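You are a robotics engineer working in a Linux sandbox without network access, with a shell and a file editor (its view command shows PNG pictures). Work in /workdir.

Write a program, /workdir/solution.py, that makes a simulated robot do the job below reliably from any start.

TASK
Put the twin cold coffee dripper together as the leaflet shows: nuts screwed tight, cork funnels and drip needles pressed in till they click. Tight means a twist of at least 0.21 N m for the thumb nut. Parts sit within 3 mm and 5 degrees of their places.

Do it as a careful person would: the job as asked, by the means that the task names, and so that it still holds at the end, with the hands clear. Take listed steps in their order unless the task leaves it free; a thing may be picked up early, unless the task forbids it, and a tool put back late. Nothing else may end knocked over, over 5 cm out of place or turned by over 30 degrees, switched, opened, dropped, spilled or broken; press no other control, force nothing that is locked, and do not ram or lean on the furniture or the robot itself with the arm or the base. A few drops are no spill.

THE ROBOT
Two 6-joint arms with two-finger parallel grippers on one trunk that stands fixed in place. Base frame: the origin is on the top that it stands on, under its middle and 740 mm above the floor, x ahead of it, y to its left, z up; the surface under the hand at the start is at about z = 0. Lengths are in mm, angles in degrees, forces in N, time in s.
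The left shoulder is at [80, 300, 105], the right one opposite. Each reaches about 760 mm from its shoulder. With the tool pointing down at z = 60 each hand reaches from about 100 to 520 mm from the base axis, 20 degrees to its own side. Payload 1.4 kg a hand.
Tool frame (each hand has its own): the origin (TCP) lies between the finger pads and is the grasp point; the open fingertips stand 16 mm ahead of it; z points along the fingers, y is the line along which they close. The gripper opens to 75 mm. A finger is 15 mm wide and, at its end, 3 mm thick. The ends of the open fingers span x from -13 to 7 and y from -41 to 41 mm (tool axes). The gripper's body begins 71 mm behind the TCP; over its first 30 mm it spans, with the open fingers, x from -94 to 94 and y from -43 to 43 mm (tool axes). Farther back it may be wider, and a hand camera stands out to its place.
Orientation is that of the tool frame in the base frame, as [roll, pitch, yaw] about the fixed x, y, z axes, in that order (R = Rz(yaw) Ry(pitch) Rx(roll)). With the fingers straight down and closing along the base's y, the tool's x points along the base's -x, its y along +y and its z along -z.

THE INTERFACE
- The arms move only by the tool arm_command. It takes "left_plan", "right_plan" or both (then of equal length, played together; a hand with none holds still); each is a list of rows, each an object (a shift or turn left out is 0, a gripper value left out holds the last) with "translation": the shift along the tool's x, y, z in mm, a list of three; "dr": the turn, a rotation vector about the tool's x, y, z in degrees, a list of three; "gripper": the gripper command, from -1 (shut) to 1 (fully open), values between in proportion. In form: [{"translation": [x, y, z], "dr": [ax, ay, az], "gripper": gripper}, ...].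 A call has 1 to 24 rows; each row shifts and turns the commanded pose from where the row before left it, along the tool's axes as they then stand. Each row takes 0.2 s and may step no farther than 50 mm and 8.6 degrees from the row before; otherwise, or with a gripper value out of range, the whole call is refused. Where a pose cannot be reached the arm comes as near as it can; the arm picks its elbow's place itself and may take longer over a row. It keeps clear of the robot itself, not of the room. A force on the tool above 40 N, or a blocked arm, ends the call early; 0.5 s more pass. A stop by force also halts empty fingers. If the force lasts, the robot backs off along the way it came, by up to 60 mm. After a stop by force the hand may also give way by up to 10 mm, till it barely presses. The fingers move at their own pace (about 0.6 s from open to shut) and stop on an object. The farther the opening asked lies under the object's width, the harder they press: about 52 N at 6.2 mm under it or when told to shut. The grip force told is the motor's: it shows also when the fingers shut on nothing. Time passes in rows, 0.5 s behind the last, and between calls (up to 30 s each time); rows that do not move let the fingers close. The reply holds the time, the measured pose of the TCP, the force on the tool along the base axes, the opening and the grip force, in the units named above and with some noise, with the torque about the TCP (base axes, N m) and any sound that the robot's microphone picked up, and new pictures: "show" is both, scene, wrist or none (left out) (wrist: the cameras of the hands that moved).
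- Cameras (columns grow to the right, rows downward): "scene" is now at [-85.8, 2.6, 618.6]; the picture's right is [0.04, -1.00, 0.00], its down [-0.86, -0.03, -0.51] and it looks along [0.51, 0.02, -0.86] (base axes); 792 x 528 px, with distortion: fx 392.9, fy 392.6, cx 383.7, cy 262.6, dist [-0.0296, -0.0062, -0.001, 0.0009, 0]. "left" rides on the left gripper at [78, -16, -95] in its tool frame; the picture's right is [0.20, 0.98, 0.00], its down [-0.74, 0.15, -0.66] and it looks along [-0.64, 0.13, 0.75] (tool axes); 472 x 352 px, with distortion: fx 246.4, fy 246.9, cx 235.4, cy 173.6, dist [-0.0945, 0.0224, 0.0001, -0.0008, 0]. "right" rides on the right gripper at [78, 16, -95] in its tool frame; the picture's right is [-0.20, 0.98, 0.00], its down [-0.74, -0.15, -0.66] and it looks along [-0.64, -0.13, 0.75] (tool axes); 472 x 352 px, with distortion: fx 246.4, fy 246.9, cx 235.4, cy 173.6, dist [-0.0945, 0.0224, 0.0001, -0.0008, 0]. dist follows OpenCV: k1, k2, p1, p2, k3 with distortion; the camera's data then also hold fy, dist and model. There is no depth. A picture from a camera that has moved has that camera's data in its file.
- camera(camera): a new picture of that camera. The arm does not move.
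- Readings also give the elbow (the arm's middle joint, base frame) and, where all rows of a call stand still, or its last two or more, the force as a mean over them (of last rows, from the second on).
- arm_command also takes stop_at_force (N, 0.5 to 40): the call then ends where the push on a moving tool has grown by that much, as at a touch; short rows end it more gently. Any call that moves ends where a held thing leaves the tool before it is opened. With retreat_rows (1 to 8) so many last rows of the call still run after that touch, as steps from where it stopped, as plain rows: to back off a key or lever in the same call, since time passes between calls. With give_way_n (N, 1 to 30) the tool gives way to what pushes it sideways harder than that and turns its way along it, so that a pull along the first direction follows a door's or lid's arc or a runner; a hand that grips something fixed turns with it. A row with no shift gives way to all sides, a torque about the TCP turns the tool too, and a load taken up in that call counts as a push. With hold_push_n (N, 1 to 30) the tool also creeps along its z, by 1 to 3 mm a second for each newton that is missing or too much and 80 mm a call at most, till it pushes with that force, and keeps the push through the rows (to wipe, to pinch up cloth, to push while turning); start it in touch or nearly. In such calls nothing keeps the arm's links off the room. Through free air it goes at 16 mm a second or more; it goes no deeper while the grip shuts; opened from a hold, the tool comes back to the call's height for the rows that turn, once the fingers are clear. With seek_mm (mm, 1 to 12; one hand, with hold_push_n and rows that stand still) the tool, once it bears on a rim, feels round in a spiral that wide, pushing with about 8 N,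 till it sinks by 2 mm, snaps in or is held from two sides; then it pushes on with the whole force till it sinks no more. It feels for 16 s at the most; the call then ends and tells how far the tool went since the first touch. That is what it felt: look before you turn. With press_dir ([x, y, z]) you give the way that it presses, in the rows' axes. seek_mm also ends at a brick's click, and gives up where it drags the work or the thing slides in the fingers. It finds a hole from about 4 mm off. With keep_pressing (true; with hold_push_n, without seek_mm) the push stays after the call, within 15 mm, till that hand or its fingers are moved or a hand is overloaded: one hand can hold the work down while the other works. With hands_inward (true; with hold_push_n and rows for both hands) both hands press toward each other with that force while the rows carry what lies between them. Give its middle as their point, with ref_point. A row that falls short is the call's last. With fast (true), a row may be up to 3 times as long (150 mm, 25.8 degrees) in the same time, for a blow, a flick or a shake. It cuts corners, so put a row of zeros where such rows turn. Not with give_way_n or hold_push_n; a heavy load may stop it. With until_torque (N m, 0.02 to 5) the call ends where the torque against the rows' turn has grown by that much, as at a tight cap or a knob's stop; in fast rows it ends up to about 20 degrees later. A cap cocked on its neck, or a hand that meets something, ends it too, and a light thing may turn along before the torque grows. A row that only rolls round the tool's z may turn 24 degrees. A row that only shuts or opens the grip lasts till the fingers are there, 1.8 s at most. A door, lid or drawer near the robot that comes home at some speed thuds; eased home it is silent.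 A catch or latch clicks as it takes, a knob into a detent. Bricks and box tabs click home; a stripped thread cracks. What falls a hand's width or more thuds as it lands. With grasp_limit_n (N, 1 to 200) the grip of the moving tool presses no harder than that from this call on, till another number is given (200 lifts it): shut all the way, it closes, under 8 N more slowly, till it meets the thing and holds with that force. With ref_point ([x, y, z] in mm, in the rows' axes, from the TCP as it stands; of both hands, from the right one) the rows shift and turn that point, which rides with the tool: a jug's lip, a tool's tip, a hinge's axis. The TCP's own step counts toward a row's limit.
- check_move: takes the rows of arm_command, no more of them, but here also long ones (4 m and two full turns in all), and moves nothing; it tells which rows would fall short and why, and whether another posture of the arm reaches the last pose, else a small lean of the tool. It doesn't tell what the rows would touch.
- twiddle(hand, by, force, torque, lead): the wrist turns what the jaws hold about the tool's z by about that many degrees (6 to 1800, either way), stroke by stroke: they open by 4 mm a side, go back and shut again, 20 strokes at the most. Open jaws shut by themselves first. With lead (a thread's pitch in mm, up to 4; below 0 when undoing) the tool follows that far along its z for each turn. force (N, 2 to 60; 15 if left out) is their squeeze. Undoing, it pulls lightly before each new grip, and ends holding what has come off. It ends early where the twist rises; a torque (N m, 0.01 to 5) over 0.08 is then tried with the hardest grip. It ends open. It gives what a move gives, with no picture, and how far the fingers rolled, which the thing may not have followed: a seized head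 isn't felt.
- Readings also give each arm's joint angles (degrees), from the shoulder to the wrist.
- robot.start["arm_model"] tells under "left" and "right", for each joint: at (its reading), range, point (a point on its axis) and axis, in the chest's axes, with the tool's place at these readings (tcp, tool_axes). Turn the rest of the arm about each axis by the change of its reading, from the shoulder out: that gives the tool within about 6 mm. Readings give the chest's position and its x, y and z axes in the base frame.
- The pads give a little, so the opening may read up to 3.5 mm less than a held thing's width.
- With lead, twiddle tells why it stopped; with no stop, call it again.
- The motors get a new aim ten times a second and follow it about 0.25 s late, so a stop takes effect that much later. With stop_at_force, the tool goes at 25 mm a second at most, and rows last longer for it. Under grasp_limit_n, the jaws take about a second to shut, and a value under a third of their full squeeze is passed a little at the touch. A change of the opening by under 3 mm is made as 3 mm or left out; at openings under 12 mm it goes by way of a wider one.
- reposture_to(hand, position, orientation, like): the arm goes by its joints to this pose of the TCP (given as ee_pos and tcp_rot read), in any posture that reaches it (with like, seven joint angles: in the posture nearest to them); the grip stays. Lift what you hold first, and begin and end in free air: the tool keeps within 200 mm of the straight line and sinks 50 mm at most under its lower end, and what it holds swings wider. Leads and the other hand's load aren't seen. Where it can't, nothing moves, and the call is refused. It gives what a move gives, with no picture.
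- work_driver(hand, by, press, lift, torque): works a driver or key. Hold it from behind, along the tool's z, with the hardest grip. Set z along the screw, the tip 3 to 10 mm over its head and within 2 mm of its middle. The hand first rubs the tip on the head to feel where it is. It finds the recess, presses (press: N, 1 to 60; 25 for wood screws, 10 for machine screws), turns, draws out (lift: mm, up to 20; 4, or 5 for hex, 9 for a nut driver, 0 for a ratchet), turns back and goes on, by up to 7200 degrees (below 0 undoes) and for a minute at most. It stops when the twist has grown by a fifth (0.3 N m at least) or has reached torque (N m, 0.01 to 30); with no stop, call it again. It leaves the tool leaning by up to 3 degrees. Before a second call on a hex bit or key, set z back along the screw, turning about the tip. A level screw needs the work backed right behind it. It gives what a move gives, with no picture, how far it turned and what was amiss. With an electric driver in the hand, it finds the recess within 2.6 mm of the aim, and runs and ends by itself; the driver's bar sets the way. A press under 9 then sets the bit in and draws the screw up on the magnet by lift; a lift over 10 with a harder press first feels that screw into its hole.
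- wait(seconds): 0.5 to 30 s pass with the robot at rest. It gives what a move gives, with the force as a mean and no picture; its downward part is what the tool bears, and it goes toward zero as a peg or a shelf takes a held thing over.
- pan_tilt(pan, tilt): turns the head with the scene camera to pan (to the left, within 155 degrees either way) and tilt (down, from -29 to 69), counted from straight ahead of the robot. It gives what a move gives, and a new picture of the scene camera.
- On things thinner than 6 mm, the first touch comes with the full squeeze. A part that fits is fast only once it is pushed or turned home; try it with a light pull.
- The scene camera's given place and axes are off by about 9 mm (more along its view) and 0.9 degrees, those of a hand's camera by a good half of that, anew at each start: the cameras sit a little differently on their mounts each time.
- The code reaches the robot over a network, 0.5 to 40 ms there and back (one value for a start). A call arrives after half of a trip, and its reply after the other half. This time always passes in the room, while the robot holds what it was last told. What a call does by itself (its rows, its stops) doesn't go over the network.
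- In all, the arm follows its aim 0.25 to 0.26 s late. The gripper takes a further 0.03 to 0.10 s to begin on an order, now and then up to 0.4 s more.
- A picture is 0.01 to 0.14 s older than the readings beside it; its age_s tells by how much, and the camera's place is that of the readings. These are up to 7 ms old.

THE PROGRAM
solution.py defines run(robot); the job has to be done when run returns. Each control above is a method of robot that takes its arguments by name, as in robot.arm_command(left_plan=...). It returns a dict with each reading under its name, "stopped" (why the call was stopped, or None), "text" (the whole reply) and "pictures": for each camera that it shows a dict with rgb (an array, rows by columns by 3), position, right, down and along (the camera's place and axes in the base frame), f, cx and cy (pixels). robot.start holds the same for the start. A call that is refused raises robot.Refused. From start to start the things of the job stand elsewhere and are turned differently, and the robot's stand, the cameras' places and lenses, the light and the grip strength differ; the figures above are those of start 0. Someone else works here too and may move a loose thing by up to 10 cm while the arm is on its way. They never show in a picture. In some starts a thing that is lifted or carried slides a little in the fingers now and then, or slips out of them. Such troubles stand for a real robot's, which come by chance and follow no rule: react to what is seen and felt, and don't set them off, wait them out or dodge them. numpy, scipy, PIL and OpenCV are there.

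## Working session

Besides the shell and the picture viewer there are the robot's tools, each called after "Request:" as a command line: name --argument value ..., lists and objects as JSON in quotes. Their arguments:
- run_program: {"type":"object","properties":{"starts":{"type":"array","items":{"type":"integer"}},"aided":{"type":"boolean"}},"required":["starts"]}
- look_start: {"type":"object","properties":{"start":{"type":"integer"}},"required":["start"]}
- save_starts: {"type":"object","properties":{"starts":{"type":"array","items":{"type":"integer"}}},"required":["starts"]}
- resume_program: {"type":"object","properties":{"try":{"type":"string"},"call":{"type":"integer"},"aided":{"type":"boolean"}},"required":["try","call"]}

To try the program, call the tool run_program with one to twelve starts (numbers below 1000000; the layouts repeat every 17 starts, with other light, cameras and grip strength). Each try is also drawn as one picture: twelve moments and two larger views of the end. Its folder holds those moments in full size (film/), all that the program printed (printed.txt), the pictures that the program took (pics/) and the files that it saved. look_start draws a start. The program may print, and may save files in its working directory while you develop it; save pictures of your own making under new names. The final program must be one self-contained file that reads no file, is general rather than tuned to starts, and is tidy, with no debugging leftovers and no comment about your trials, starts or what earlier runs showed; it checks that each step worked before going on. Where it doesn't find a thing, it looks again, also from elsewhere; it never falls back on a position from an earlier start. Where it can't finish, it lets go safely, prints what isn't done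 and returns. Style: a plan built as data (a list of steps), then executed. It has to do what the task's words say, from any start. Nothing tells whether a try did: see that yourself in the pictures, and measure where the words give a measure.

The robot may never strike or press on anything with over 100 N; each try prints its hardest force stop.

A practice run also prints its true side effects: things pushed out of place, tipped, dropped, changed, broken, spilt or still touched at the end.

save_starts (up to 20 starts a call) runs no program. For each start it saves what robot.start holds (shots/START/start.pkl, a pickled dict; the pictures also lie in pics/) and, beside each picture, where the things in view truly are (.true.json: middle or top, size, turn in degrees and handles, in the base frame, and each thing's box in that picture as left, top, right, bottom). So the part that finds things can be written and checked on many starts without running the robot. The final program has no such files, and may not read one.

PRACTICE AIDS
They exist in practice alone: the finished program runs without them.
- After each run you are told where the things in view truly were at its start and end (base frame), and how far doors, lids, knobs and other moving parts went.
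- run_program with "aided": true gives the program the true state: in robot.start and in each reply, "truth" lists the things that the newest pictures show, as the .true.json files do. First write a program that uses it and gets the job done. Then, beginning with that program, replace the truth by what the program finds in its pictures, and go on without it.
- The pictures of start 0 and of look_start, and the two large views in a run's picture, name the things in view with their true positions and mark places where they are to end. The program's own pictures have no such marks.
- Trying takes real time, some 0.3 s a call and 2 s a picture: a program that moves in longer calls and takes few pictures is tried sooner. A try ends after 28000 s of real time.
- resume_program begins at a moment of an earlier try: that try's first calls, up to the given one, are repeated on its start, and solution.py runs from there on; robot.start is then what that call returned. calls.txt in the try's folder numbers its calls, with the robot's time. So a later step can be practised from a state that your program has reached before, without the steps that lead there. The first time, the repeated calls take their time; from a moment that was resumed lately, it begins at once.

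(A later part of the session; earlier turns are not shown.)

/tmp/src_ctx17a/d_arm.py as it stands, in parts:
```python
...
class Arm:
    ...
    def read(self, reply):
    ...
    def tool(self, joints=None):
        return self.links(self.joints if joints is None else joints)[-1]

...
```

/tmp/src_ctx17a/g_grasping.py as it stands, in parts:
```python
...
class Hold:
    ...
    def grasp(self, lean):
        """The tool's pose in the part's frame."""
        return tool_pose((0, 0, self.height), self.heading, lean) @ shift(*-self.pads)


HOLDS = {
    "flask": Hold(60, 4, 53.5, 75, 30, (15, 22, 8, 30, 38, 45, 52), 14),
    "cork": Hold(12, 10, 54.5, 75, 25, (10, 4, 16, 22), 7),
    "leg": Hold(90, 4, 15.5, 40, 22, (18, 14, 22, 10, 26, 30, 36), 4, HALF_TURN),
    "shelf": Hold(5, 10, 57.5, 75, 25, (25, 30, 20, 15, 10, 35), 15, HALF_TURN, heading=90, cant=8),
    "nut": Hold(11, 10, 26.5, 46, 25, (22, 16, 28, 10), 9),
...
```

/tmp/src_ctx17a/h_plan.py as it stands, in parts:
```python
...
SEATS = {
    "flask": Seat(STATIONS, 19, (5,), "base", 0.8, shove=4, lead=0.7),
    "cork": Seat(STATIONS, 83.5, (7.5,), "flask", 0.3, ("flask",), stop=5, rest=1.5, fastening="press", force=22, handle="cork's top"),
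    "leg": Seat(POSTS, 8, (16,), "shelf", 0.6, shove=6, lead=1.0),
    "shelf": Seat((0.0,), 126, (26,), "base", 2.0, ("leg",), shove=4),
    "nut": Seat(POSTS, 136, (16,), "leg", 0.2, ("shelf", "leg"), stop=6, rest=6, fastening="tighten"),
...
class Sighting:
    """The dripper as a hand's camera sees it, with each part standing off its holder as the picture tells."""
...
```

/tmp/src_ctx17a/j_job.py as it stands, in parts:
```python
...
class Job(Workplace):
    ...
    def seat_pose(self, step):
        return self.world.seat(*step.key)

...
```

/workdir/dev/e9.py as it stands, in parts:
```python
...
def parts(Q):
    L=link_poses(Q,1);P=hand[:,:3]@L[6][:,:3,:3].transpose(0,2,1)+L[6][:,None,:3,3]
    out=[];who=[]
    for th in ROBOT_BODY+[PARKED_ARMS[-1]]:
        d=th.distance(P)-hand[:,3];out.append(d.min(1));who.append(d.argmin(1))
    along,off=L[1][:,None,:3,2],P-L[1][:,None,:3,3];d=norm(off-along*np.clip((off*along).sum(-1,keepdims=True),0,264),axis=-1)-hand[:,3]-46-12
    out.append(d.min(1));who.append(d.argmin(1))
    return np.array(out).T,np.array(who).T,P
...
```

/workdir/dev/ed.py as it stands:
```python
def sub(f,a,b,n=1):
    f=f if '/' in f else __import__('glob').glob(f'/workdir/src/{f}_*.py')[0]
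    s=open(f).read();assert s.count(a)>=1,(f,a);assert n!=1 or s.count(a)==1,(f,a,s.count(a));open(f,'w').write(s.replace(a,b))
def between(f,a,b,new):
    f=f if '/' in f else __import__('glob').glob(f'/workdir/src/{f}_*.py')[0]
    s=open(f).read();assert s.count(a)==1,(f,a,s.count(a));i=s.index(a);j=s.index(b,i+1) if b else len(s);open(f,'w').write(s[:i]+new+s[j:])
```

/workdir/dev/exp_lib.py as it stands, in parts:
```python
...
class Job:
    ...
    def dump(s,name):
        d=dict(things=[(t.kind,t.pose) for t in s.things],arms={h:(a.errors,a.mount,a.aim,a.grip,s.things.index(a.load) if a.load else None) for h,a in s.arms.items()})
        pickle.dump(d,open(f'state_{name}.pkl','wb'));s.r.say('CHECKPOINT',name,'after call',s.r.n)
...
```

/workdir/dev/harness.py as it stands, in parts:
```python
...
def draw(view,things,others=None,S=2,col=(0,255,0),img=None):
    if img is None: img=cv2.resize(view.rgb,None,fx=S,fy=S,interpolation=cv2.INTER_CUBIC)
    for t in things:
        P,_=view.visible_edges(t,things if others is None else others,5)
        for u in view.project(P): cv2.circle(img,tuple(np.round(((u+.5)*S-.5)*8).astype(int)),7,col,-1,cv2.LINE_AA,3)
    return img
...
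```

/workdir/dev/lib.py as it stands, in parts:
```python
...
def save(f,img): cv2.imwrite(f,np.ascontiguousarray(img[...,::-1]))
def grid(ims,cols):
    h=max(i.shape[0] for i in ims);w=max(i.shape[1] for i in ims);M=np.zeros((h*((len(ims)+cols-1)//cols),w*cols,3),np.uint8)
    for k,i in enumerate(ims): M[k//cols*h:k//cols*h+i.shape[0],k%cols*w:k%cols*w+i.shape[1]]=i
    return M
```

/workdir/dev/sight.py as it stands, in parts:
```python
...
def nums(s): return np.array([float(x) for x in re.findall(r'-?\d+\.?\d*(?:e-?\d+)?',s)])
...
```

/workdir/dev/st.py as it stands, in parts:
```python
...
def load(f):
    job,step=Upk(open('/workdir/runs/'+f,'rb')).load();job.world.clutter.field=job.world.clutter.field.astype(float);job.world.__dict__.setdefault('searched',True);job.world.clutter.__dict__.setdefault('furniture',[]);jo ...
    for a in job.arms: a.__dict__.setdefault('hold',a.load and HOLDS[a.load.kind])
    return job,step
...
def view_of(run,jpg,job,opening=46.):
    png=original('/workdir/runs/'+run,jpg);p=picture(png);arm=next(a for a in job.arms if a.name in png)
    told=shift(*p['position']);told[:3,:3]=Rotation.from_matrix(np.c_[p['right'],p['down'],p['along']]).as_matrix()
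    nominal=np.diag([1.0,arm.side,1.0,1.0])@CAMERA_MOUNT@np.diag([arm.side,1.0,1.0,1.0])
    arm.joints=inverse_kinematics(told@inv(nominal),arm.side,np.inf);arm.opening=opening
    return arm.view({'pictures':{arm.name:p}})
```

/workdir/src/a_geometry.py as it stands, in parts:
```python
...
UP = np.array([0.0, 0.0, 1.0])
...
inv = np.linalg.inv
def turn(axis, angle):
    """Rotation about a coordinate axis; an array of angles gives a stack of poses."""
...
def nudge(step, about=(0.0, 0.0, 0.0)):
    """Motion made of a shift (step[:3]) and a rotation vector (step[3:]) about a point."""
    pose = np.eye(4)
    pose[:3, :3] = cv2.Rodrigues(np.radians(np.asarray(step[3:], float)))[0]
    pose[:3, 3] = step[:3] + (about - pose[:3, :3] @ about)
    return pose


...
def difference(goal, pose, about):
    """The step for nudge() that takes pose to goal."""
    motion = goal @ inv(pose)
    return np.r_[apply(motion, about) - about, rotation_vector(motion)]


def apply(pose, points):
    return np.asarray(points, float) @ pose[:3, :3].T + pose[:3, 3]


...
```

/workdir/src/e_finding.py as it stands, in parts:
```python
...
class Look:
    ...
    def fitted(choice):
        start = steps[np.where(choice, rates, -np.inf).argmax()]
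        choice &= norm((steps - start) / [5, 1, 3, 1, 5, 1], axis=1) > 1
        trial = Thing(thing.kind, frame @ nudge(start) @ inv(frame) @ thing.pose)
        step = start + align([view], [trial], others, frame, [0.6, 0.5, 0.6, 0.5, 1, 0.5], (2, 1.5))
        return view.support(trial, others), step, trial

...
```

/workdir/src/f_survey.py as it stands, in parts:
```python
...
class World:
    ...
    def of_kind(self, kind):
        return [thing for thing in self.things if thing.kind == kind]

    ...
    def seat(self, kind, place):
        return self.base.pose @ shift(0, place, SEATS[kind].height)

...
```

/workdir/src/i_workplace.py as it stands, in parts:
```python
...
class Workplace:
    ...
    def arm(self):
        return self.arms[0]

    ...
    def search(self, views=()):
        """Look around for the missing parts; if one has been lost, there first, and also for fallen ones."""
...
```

```bash
cd /workdir && export OMP_NUM_THREADS=1 OPENBLAS_NUM_THREADS=1; sed -n 75,175p src/d_arm.py; cat > dev/sight_data.py <<'E'
exec(open('/workdir/dev/st.py').read())
out=[]
for f in sorted(sum([glob.glob(f'/workdir/runs/{p}*/log.txt') for p in sys.argv[1:]],[])):
    run=f.split('/')[-2];L=open(f).read().splitlines();cur=None
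    for i,l in enumerate(L):
        if l.startswith('STEP'): kind=l.split()[-6];state=l.split()[-5]
        elif l.startswith('  #'):
            m=re.search(r' w=([\d.]+)',l)
            if m: w=float(m[1])
        elif l.startswith('take '): t=l.split(']')[1].split();hand=t[0];lean=float(t[2])
        elif l.startswith('gripped'): slip=nums(l)[1:]
        elif l.startswith('bring'): cur=None
        elif l.startswith('   truth'): tr=nums(l)
        elif l.startswith('goal') and kind in('tank','needle','lid','filter','cup') and L[i-1].startswith('   pic'):
            if cur is None: cur=dict(run=run,state=state,kind=kind,hand=hand,lean=lean,slip=slip,w=w,pics=[],goals=[],off=tr[-4:-1]);out.append(cur)
            cur['pics'].append(L[i-1].split()[1]);cur['goals'].append(nums(l)[3:6])
pickle.dump(out,open('/workdir/dev/sight.pkl','wb'));print(len(out))
for d in out:
    g=np.array(d['goals'])
    if np.ptp(g,axis=0).max()>5: print(d['run'],d['kind'],d['pics'],g.round(1).tolist())
E
python3 dev/sight_data.py 052 054 058 060 065
```

```text
    # -- where the hand is --------------------------------------------------

    def read(self, reply):
        tool = shift(*reply[f"{self.name}_ee_pos"])
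        tool[:3, :3] = Rotation.from_euler("xyz", reply[f"{self.name}_tcp_rot"], degrees=True).as_matrix()
        self.joints = inverse_kinematics(tool, self.side, slack=np.inf)
        self.opening = reply[f"{self.name}_grip_width"]
        self.twist = reply[f"{self.name}_moment"][Z]
        self.reply = reply
        self.clicked |= "snap" in str(reply.get("heard"))
        if self.load:
            self.load.pose = self.tool() @ self.grip
        return reply

    def footing(self):
        return nudge(self.errors[6:12], np.array([LINKS[0][0, 3], self.side * ARM_SPACING, 0]))

    def camera(self, joints):
        return self.tool(joints) @ self.mount

    def misreading(self, joints):
        """By how much the joints truly stand beyond their readings."""
        return self.errors[:6] + (JOINT_FLEX + np.r_[0, self.errors[12:16], 0]) * weight_torques(joints)

    def links(self, joints):
        footing = self.footing()
        links = [footing @ pose for pose in link_poses(joints + self.misreading(joints), self.side)]
        return links[:6] + [links[6] @ shift(*self.errors[16:])]

    def tool(self, joints=None):
        return self.links(self.joints if joints is None else joints)[-1]

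    def joints_for(self, tool):
        joints = inverse_kinematics(inv(self.footing()) @ tool @ shift(*-self.errors[16:]), self.side)
        return joints - self.misreading(joints - self.misreading(joints))

    def margin(self, joints):
        """Degrees left to the nearest joint limit, also for the elbow as it truly stands: stretched, it spoils the readings."""
        elbow = inverse_kinematics(self.tool(joints), self.side)[..., 2]
        return np.minimum(joint_margin(joints), np.nan_to_num(elbow, nan=-99.0) - JOINT_RANGE[2, 0])

    def leaning_out(self, tools, angles, pivot):
        """Tool poses turned about a point of the tool, so that the fingers point further away from the arm's foot."""
        wrist = (tools @ inv(WRIST_TO_TCP))[..., :3, 3]
        outward = turn(Z, np.degrees(np.arctan2(wrist[..., 1] - self.side * ARM_SPACING, wrist[..., 0] - LINKS[0][0, 3])))
        about = tools @ shift(*pivot)
        about[..., :3, :3] = (outward @ turn(Y, -angles) @ inv(outward) @ about)[..., :3, :3]
        return about @ inv(shift(*pivot))

    def eased(self, tools, most, pivot):
        """Tool poses leaning out by as much as keeps the wrist off its stop."""
        excess = np.nan_to_num(self.joints_for(tools)[..., 3]) - (JOINT_RANGE[3, 1] - 3)
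        return self.leaning_out(tools, np.clip(excess, 0, most), pivot)

    def jacobian(self, joints, point):
        """For a degree of each joint, the shift (mm) of a point of the tool and the tool's turn (degrees)."""
        *links, tool = self.links(joints)
        axes = np.stack([link[..., :3, axis] for link, axis in zip(links, JOINT_AXES)], -2)
        levers = np.stack([(tool @ shift(*point) - link)[..., :3, 3] for link in links], -2)
        return np.concatenate([np.radians(np.cross(axes, levers)), axes], -1)

    def give(self, joints, point):
        """By how much the joints' aim has to lead for a point of the tool to press down with one newton."""
        return -np.degrees(self.jacobian(joints, point)[..., 2]) * (1 / JOINT_STIFFNESS + JOINT_FLEX / 1000)

    def softness(self, joints, point):
        """By how many mm the TCP's aim leads for each newton with which a point of the tool presses down."""
        return norm((self.give(joints, point)[..., None] * self.jacobian(joints, np.zeros(3))[..., :3]).sum(-2), axis=-1)

    def finger_points(self, corners, sign, opening):
        return (np.asarray(corners, float) + [0, sign * opening / 2, 0]) * [1, self.side, 1]

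    def body_balls(self):
        """Balls (x, y, z, radius) that cover the whole arm as it stands."""
        links, hand = self.links(self.joints), self.hand_balls(self.opening)
        parts = [(links[link], np.array(balls, float)) for link, balls in LINK_BALLS.items()] + [(links[6], hand[hand[:, 3] > 0])]
        parts.append((links[6], np.array([(x, y, z, 30) for x, z in ((-5, -8), (-20, -45)) for y in (-35, 35)], float)))
        parts.append((links[0], np.array([(0, 0, 25, 44), (8, 0, 65, 48)], float)))
        return np.vstack([np.c_[apply(pose, balls[:, :3]), balls[:, 3]] for pose, balls in parts])

    def hand_balls(self, opening):
        """Balls (x, y, z, radius) in the tool frame that cover the gripper and its camera."""
        outline = np.vstack([FINGER_HULL, polyline([*FINGER_HULL, FINGER_HULL[0]], 7)[:, :3]])
        fingers = np.vstack([self.finger_points(outline * [1, sign, 1], sign, opening) for sign in (1, -1)])
        stalk = np.linspace(self.mount[:3, 3], [0, 0, -110], 5)
        return np.vstack([np.c_[fingers, np.zeros(len(fingers))], HAND_BALLS, np.c_[stalk, [16, 9, 9, 9, 9]]])

    # -- pictures -------------------------------------------------------------

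    def view(self, reply=None):
        """The hand camera's picture, from the given reply or newly taken, with the fingers masked."""
        reply = reply or self.robot.camera(camera=self.name)
        view = View(reply["pictures"][self.name], self)
        view.pose = self.mount
        for sign in (1, -1):
            view.mask_hull(self.finger_points(FINGER_HULL * [1, sign, 1], sign, self.opening), 2)
        view.mask_hull(np.array([(x, y, z) for x in (-70, 7) for y in (-60, 60) for z in (-70, -74)], float), 3)
        view.screen = (shift(x=-8) @ self.mount)[X]
        view.reading, view.pose = self.joints, self.camera(self.joints)
        return view

406
052_start27 needle ['v185_seat.jpg', 'v187_seat.jpg'] [[1.4, 2.6, 1.7], [8.2, -4.3, -0.6]]
052_start32 lid ['v201_seat.jpg', 'v203_seat.jpg'] [[1.0, -0.6, -0.4], [8.8, -5.0, -3.0]]
054_start53 needle ['v175_seat.jpg', 'v177_seat.jpg'] [[-0.1, 2.1, -0.4], [5.0, -1.0, -2.4]]
054_start55 needle ['v148_seat.jpg', 'v150_seat.jpg', 'v152_seat.jpg'] [[-1.9, 1.2, -1.1], [3.2, -2.0, -1.5], [-0.5, 1.7, -0.7]]
058_start66 lid ['v178_seat.jpg', 'v179_seat.jpg'] [[1.9, 2.8, 0.2], [8.3, -1.9, -1.7]]
060_start72 tank ['v134_seat.jpg', 'v135_seat.jpg'] [[-3.4, 8.0, 4.3], [-1.6, 1.2, 0.0]]
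060_start72 needle ['v143_seat.jpg', 'v144_seat.jpg', 'v146_seat.jpg'] [[-2.7, -0.3, -0.8], [5.1, -4.0, -2.3], [2.9, -2.1, -2.3]]
060_start72 needle ['v155_seat.jpg', 'v156_seat.jpg'] [[0.4, 3.8, -0.6], [6.7, -2.0, -0.5]]
060_start75 needle ['v185_seat.jpg', 'v186_seat.jpg', 'v188_seat.jpg'] [[-1.5, 1.1, 0.2], [4.1, -2.7, -2.6], [0.7, 0.0, -1.2]]
060_start76 needle ['v154_seat.jpg', 'v155_seat.jpg', 'v157_seat.jpg', 'v159_seat.jpg', 'v161_seat.jpg', 'v163_seat.jpg', 'v165_seat.jpg', 'v167_seat.jpg', 'v169_seat.jpg', 'v171_seat.jpg', 'v173_seat.jpg', 'v175_seat.jpg', 'v177_seat.jpg', 'v179_seat.jpg', 'v181_seat.jpg', 'v183_seat.jpg', 'v185_seat.jpg', 'v187_seat.jpg', 'v189_seat.jpg', 'v191_seat.jpg', 'v193_seat.jpg'] [[0.6, 3.0, -0.0], [0.9, 1.8, 0.4], [-0.3, 2.8, 0.5], [0.2, 3.1, 0.3], [3.7, -1.8, -0.6], [0.6, 2.5, 0.3], [-0.3, 2.1, 0.3], [1.5, 1.2, -0.0], [0.2, 3.4, 0.3], [-0.2, 1.3, 0.2], [1.8, 0.7, 0.1], [0.2, 2.5, 0.4], [8.3, -4.3, -1.3], [0.8, 2.6, 0.6], [0.2, 1.6, 0.2], [2.1, -0.7, -0.2], [5.1, -1.6, -0.7], [1.7, 1.6, -0.1], [7.8, -3.7, -1.4], [6.8, -4.2, -1.0], [1.6, 0.9, 0.3]]
065_start77 tank ['v153_seat.jpg', 'v154_seat.jpg'] [[-1.1, 1.9, 0.2], [4.1, -0.1, 4.4]]
065_start77 tank ['v173_seat.jpg', 'v174_seat.jpg', 'v176_seat.jpg'] [[-1.7, 1.8, -0.2], [9.0, 1.9, -0.8], [-1.4, 1.8, 0.2]]
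065_start87 tank ['v140_seat.jpg', 'v141_seat.jpg'] [[0.1, 0.8, 1.0], [2.7, -5.3, -3.0]]
```

```bash
cd /workdir && export OMP_NUM_THREADS=1 OPENBLAS_NUM_THREADS=1; cat > dev/sight_lib.py <<'E'
exec(open('/workdir/dev/st.py').read())
D=pickle.load(open('/workdir/dev/sight.pkl','rb'))
def setup(d,most=4):
    job,step=load(d['run']+'/'+d['state']);w=job.world;arm=[a for a in job.arms if a.name==d['hand']][0];hold=HOLDS[d['kind']]
    if not arm.load:
        arm.load=[t for t in w.of_kind(d['kind']) if t not in w.fitted.values()][0];arm.grip=nudge(d['slip']*[1,0,1,0,1,0],hold.pads)@inv(hold.grasp(d['lean']))
    V=[]
    for j in d['pics'][:most]:
        v=view_of(d['run'],j,job,d['w']);V.append((v,arm.tool()@arm.grip))
    return job,step,arm,V
def goal(job,step,s): p=job.seat_pose(step);return difference(s.seat(),p,p[:3,3])[:3]
E
cat > /tmp/z.py <<'E'
exec(open('/workdir/dev/sight_lib.py').read())
T=[]
for run,pic in [('065_start77','v153'),('065_start77','v173'),('060_start72','v134'),('060_start72','v143'),('058_start66','v178'),('052_start27','v185')]:
    d=[d for d in D if d['run']==run and d['pics'][0].startswith(pic)][0];job,step,arm,V=setup(d,2)
    for (v,pose),g in zip(V,d['goals']):
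        arm.load.pose=pose;s=Sighting(job.world,v,step);print(run,goal(job,step,s),g)
        T.append(draw(v,[s.copies[t] for t in s.fixtures+list(s.parts.values())],list(s.copies.values()),S=1))
save('/tmp/m.jpg',grid(T,4))
E
python3 /tmp/z.py
```

```text
065_start77 [-0.73  2.02  0.54] [-1.1   1.9   0.22]
065_start77 [ 5.37 -0.19  3.55] [ 4.09 -0.07  4.4 ]
065_start77 [-0.83  2.06  0.1 ] [-1.67  1.8  -0.24]
065_start77 [5.55 0.74 3.7 ] [ 9.01  1.94 -0.82]
060_start72 [-3.66  7.49  4.7 ] [-3.45  7.95  4.28]
060_start72 [-1.88  1.04  0.47] [-1.57  1.25  0.03]
060_start72 [-2.85 -0.64 -0.45] [-2.72 -0.33 -0.77]
060_start72 [ 4.69 -4.32 -2.1 ] [ 5.12 -4.   -2.34]
058_start66 [2.28 2.7  0.19] [1.89 2.81 0.25]
058_start66 [2.99 1.99 0.15] [ 8.29 -1.86 -1.7 ]
052_start27 [1.87 2.14 2.21] [1.37 2.65 1.68]
052_start27 [1.04 2.02 2.71] [ 8.19 -4.28 -0.6 ]
```

View /tmp/m.jpg

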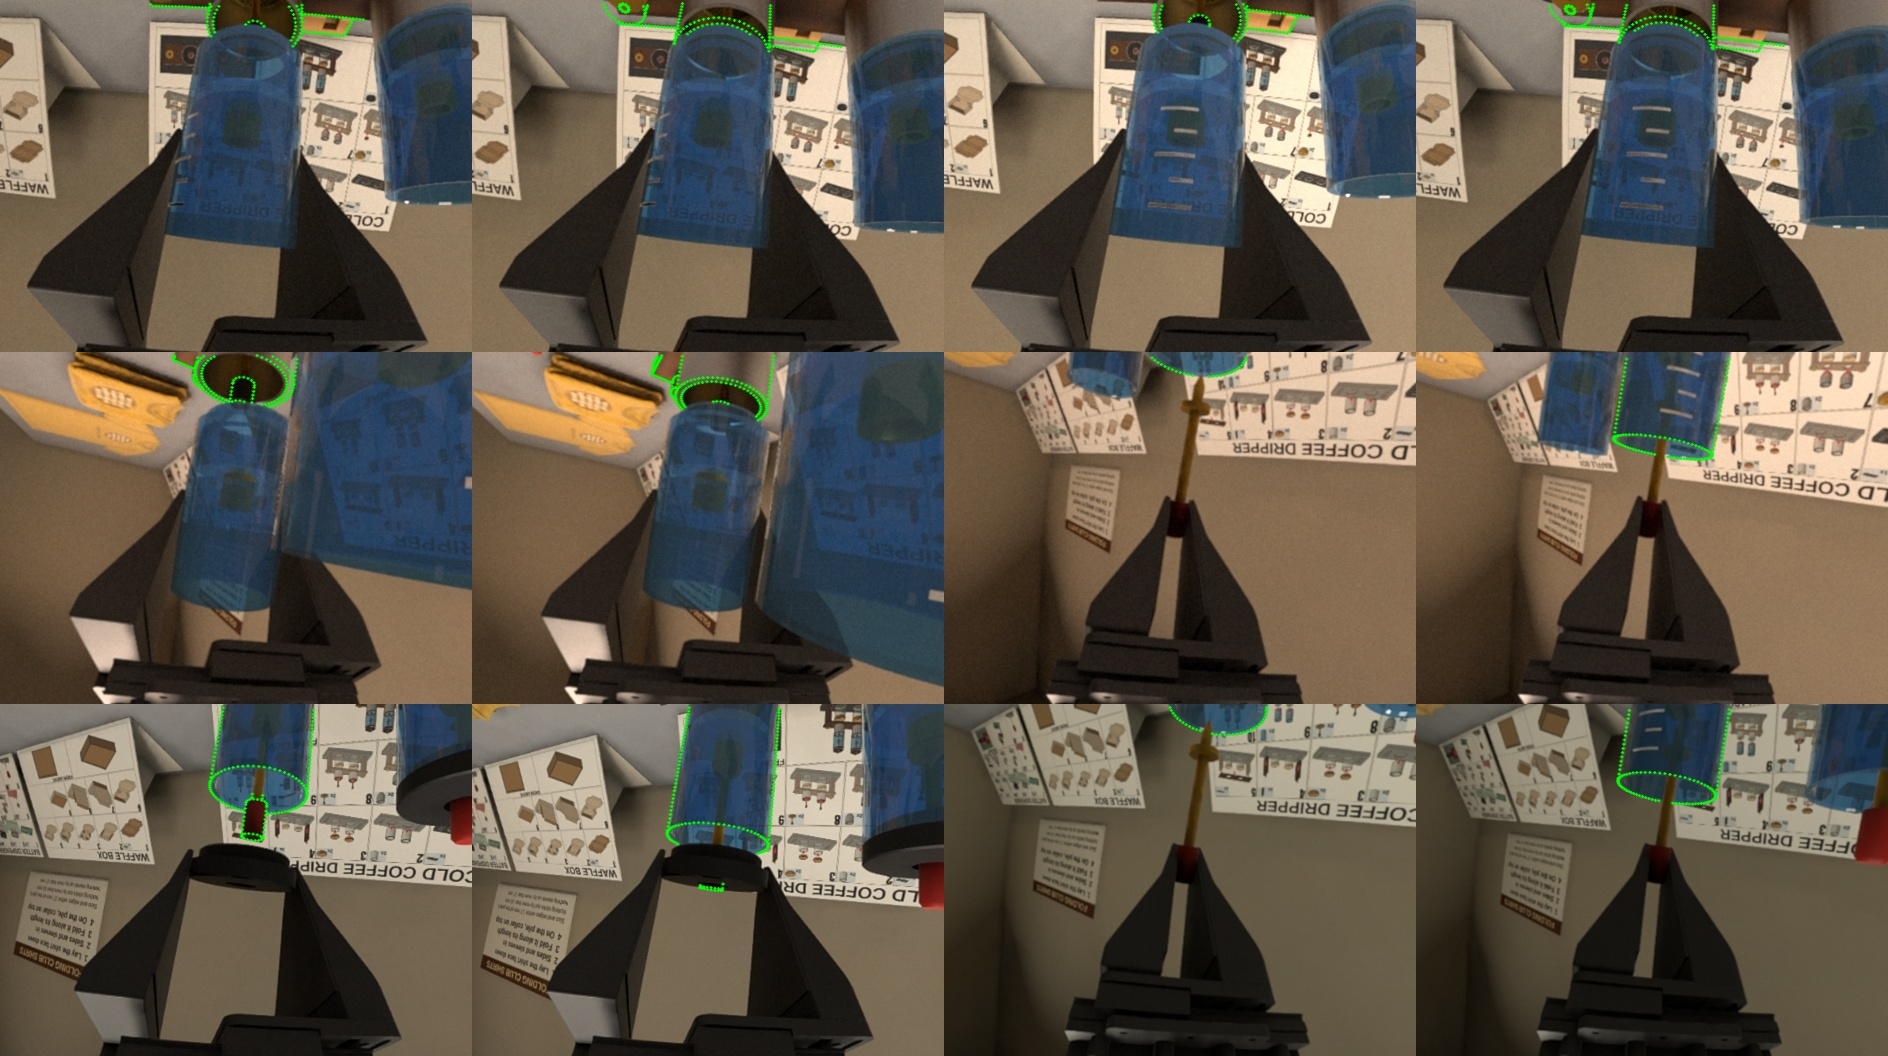

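```bash
cd /workdir && export OMP_NUM_THREADS=1 OPENBLAS_NUM_THREADS=1; cat > /tmp/e.py <<'E'
exec(open('/workdir/dev/ed.py').read())
f='/workdir/dev/sight_data.py'
sub(f,"elif l.startswith('bring'): cur=None","""elif l.startswith('bring'): cur=None;head=nums(l)[1]
        elif l.startswith('lower') and cur: cur['low'].append(nums(l)[:3])
        elif l.startswith('VERIFY') and cur and 'true' not in cur and nums(l)[-2]>0.25:
            lo=cur['low'];cur['true']=cur['goals'][-1]+apply(turn(Z,head),cur['po']+[SEATS[kind].lead,0,0])+lo[-1]+(lo[0]*[.5,.5,0] if len(lo)>1 else 0)-UP*SEATS[kind].stop;cur['head']=head""")
sub(f,"cur['goals'].append(nums(l)[3:6])","cur['goals'].append(nums(l)[3:6]);cur['low']=[];cur['po']=nums(l)[:3]")
between(f,"for d in out:",None,"""for k in('cup','filter','tank','needle','lid'):
    S=[d for d in out if d['kind']==k and 'true' in d]
    for name,i in(('zero',None),('first',0),('second',1)):
        E=np.array([apply(turn(Z,-d['head']),d['true']-(0 if i is None else d['goals'][i])) for d in S if i is None or len(d['goals'])>i])
        if len(E): print(k,name,len(E),'mean',E.mean(0),'sd',E.std(0))
""")
E
python3 /tmp/e.py; python3 dev/sight_data.py 052 054 058 060 065
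```

```text
406
cup zero 81 mean [-0.02  0.55 -0.33] sd [1.24 1.22 0.75]
cup first 81 mean [ 0.66 -0.05 -0.2 ] sd [0.73 0.56 0.67]
filter zero 80 mean [ 0.29  0.37 -0.29] sd [1.25 1.55 0.88]
filter first 80 mean [ 1.26 -0.02  0.08] sd [0.8  0.62 0.65]
tank zero 80 mean [0.4  0.38 0.23] sd [1.76 1.27 0.84]
tank first 80 mean [ 1.28 -0.21  0.44] sd [1.63 1.03 0.89]
tank second 80 mean [ 1.1  -0.12  0.29] sd [1.58 0.76 0.78]
needle zero 75 mean [1.84 1.04 0.4 ] sd [2.3  1.22 0.84]
needle first 75 mean [3.35 0.05 0.46] sd [1.99 1.23 0.86]
needle second 75 mean [ 1.62 -0.05  0.88] sd [1.95 0.69 0.85]
lid zero 80 mean [1.35 0.77 0.04] sd [1.96 1.87 1.12]
lid first 80 mean [-0.07 -0.25  0.5 ] sd [1.76 0.7  1.08]
lid second 80 mean [-0.45 -0.11 -0.05] sd [0.54 0.39 1.08]
```

```bash
cd /workdir; ls src dev | head -100; wc -l src/*; cat dev/conf.txt
```

```text
dev:
ba.py
ba1.py
ba2.py
ba3.py
ba4.py
ba5.py
body.pkl
build.py
cal0.pkl
cal0b.pkl
cal0c.pkl
cl1.py
cl2.py
cl3.py
cl4.py
cl5.py
cl6.py
conf.txt
data.py
e1.py
e10.py
e2.py
e3.py
e4.py
e5.py
e6.py
e7.py
e8.py
e9.py
ed.py
exp_block.py
exp_guard.py
exp_guard2.py
exp_invert.py
exp_lib.py
final.py
fing.py
flip.pkl
flip_data.py
flip_eval.py
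glass.pkl
glass_c0.pkl
glass_c1.pkl
glass_data.py
glass_eval.py
glass_f.pkl
glass_feat.py
guard2.py
guard_data.py
guard_fit.py
harness.py
headcal.pkl
hints0.pkl
hints1.pkl
hints10.pkl
hints11.pkl
hints12.pkl
hints13.pkl
hints14.pkl
hints15.pkl
hints16.pkl
hints2.pkl
hints3.pkl
hints4.pkl
hints5.pkl
hints6.pkl
hints7.pkl
hints8.pkl
hints9.pkl
ih.py
ih2.py
ih3.py
ih4.py
ih5.py
ik.py
inhand.pkl
inhand_data.py
kin.py
last.sh
lib.py
mont.py
overview_poses.pkl
pecks.py
plot.py
probe_base.py
probe_lib.py
rel.py
selfhit.pkl
show.sh
sight.pkl
sight.py
sight_data.py
sight_lib.py
sim_erect.py
sim_fall.py
sim_plan.py
sim_plan2.py
sim_plan3.py
sim_room.py
   139 src/a_geometry.py
   180 src/b_shapes.py
   279 src/c_vision.py
   418 src/d_arm.py
   241 src/e_finding.py
   292 src/f_survey.py
   166 src/g_grasping.py
   103 src/h_plan.py
   204 src/i_workplace.py
   557 src/j_job.py
    13 src/z_main.py
  2592 total
{}
```

```bash
cd /workdir; cat src/h_plan.py
```

```text
# ---------------------------------------------------------------------------
# The plan
# ---------------------------------------------------------------------------
@dataclass(frozen=True)
class Seat:
    """Where a kind of part goes, with heights counted from the table or, for the way in, from the seat."""
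    places: tuple  # distances to the left of the base's middle
    height: float
    rims: tuple  # where the part meets the rims that it has to pass
    holder: str  # the part that it moves with
    play: float  # by how much it may stand off there
    beside: tuple = ()  # kinds of parts that the fingers come close to
    pecks: int = 7  # tries at a rim before it is taken anew
    shove: float = 3.0  # N that may help it past a rim
    lead: float = 0.0  # by how much the part would land short of its place, along the hand's heading
    stop: float = 0.0  # where the fingers let go
    rest: float = 0.0  # where it then stays till it is fastened
    fastening: str = None  # the action that fastens it
    force: float = 0.0  # N that the arm has to be good for in that
    handle: str = None  # how it is held for that, if not as it is carried


STATIONS, POSTS = (STATION, -STATION), (POST, -POST)
STUD_HEIGHT = 130.0  # of the middle of a leg's stud over its foot
SEATS = {
    "flask": Seat(STATIONS, 19, (5,), "base", 0.8, shove=4, lead=0.7),
    "cork": Seat(STATIONS, 83.5, (7.5,), "flask", 0.3, ("flask",), stop=5, rest=1.5, fastening="press", force=22, handle="cork's top"),
    "leg": Seat(POSTS, 8, (16,), "shelf", 0.6, shove=6, lead=1.0),
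    "shelf": Seat((0.0,), 126, (26,), "base", 2.0, ("leg",), shove=4),
    "nut": Seat(POSTS, 136, (16,), "leg", 0.2, ("shelf", "leg"), stop=6, rest=6, fastening="tighten"),
    "cup": Seat(STATIONS, 118, (18,), "shelf", 0.6, ("nut", "shelf"), lead=-0.3),
    "filter": Seat(STATIONS, 140, (46,), "cup", 0.6, ("shelf", "cup"), lead=0.6),
    "tank": Seat(STATIONS, 179, (24, 7), "cup", 0.8, ("shelf", "filter", "cup")),
    "needle": Seat(STATIONS, 212, (62, 16), "tank", 0.3, ("cup", "tank"), pecks=20, shove=0, lead=0.5, rest=1, fastening="press", force=18),
    "lid": Seat(STATIONS, 267, (34, 7.5), "tank", 0.4, ("needle", "tank"), lead=-0.6, stop=5),
}


@dataclass(frozen=True)
class Step:
    action: str  # a method of Job
    kind: str
    place: float

    @property
    def key(self):
        return self.kind, self.place

    def __str__(self):
        side = "left " if self.place > 0 else "right " if self.place < 0 else ""
        return f"{self.action} the {side}{self.kind}"


def build_plan():
    """The steps in the order of the leaflet."""
    return [Step(action, kind, place) for kind, seat in SEATS.items() for place in seat.places for action in ("fit", seat.fastening) if action]


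class Sighting:
    """The dripper as a hand's camera sees it, with each part standing off its holder as the picture tells."""

    ARM_SPREAD = np.array([2.5, 2.5, 2, 0.35, 0.35, 0.35])

    def __init__(self, world, view, step):
        self.world, self.key = world, step.key
        self.frame = shift(*world.seat(*self.key)[:3, 3])
        self.copies = {thing: copy(thing) for thing in world.things}
        self.parts = {key: thing for key, thing in world.fitted.items() if key[1] * step.place >= 0}
        self.fixtures = [thing for thing in world.things if thing.kind in ("base", "leg rack", "needle rack")]
        self.keys = list({*self.parts, self.key})
        plays = [SEATS[key[0]].play * (1 if key in self.parts else 0.3) for key in self.keys]
        shown, scene = [self.copies[thing] for thing in self.fixtures + list(self.parts.values())], list(self.copies.values())
        start = align([view], shown, scene, self.frame, self.ARM_SPREAD, (4,), search=True)
        spread = np.r_[self.ARM_SPREAD, np.outer(plays, [1, 1, 0.15]).ravel()]
        pairs = [(view.suited_to(thing.kind), thing) for thing in shown]
        adjust(pairs, scene, self.assign, spread, (5, 4, 3, 2, 1.5), np.r_[start, np.zeros(3 * len(plays))])
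        DEV("locate", difference(self.common, np.eye(4), self.frame[:3, 3]), overall_agreement(view, shown, scene), {key: offset[:2] for key, offset in self.offsets.items() if norm(offset) > 0.4})
        DEV("view", "seat", view, shown, scene)

    def assign(self, values):
        self.common = self.frame @ nudge(values[:6]) @ inv(self.frame)
        self.offsets = dict(zip(self.keys, values[6:].reshape(-1, 3)))
        for thing in self.fixtures:
            self.copies[thing].pose = self.common @ thing.pose
        for key, thing in self.parts.items():
            motion = self.motion(*key)
            if thing.kind == "leg":  # its foot stays in the slot
                stud = thing.foot + STUD_HEIGHT * UP
                motion = nudge(np.r_[0, 0, 0, np.degrees(np.cross(UP, apply(motion, stud) - stud) / STUD_HEIGHT)], thing.foot)
            self.copies[thing].pose = self.common @ motion @ thing.pose

    def motion(self, kind, place):
        """How a part stands off from where it belongs on the base."""
        key = kind, place * (kind != "shelf")
        if key not in self.offsets:
            return np.eye(4)
        seat, (x, y, yaw) = self.world.seat(*key), self.offsets[key]
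        return self.motion(SEATS[kind].holder, place) @ seat @ standing(x, y, 0, yaw) @ inv(seat)

    def seat(self):
        return self.common @ self.motion(*self.key) @ self.world.seat(*self.key)
```

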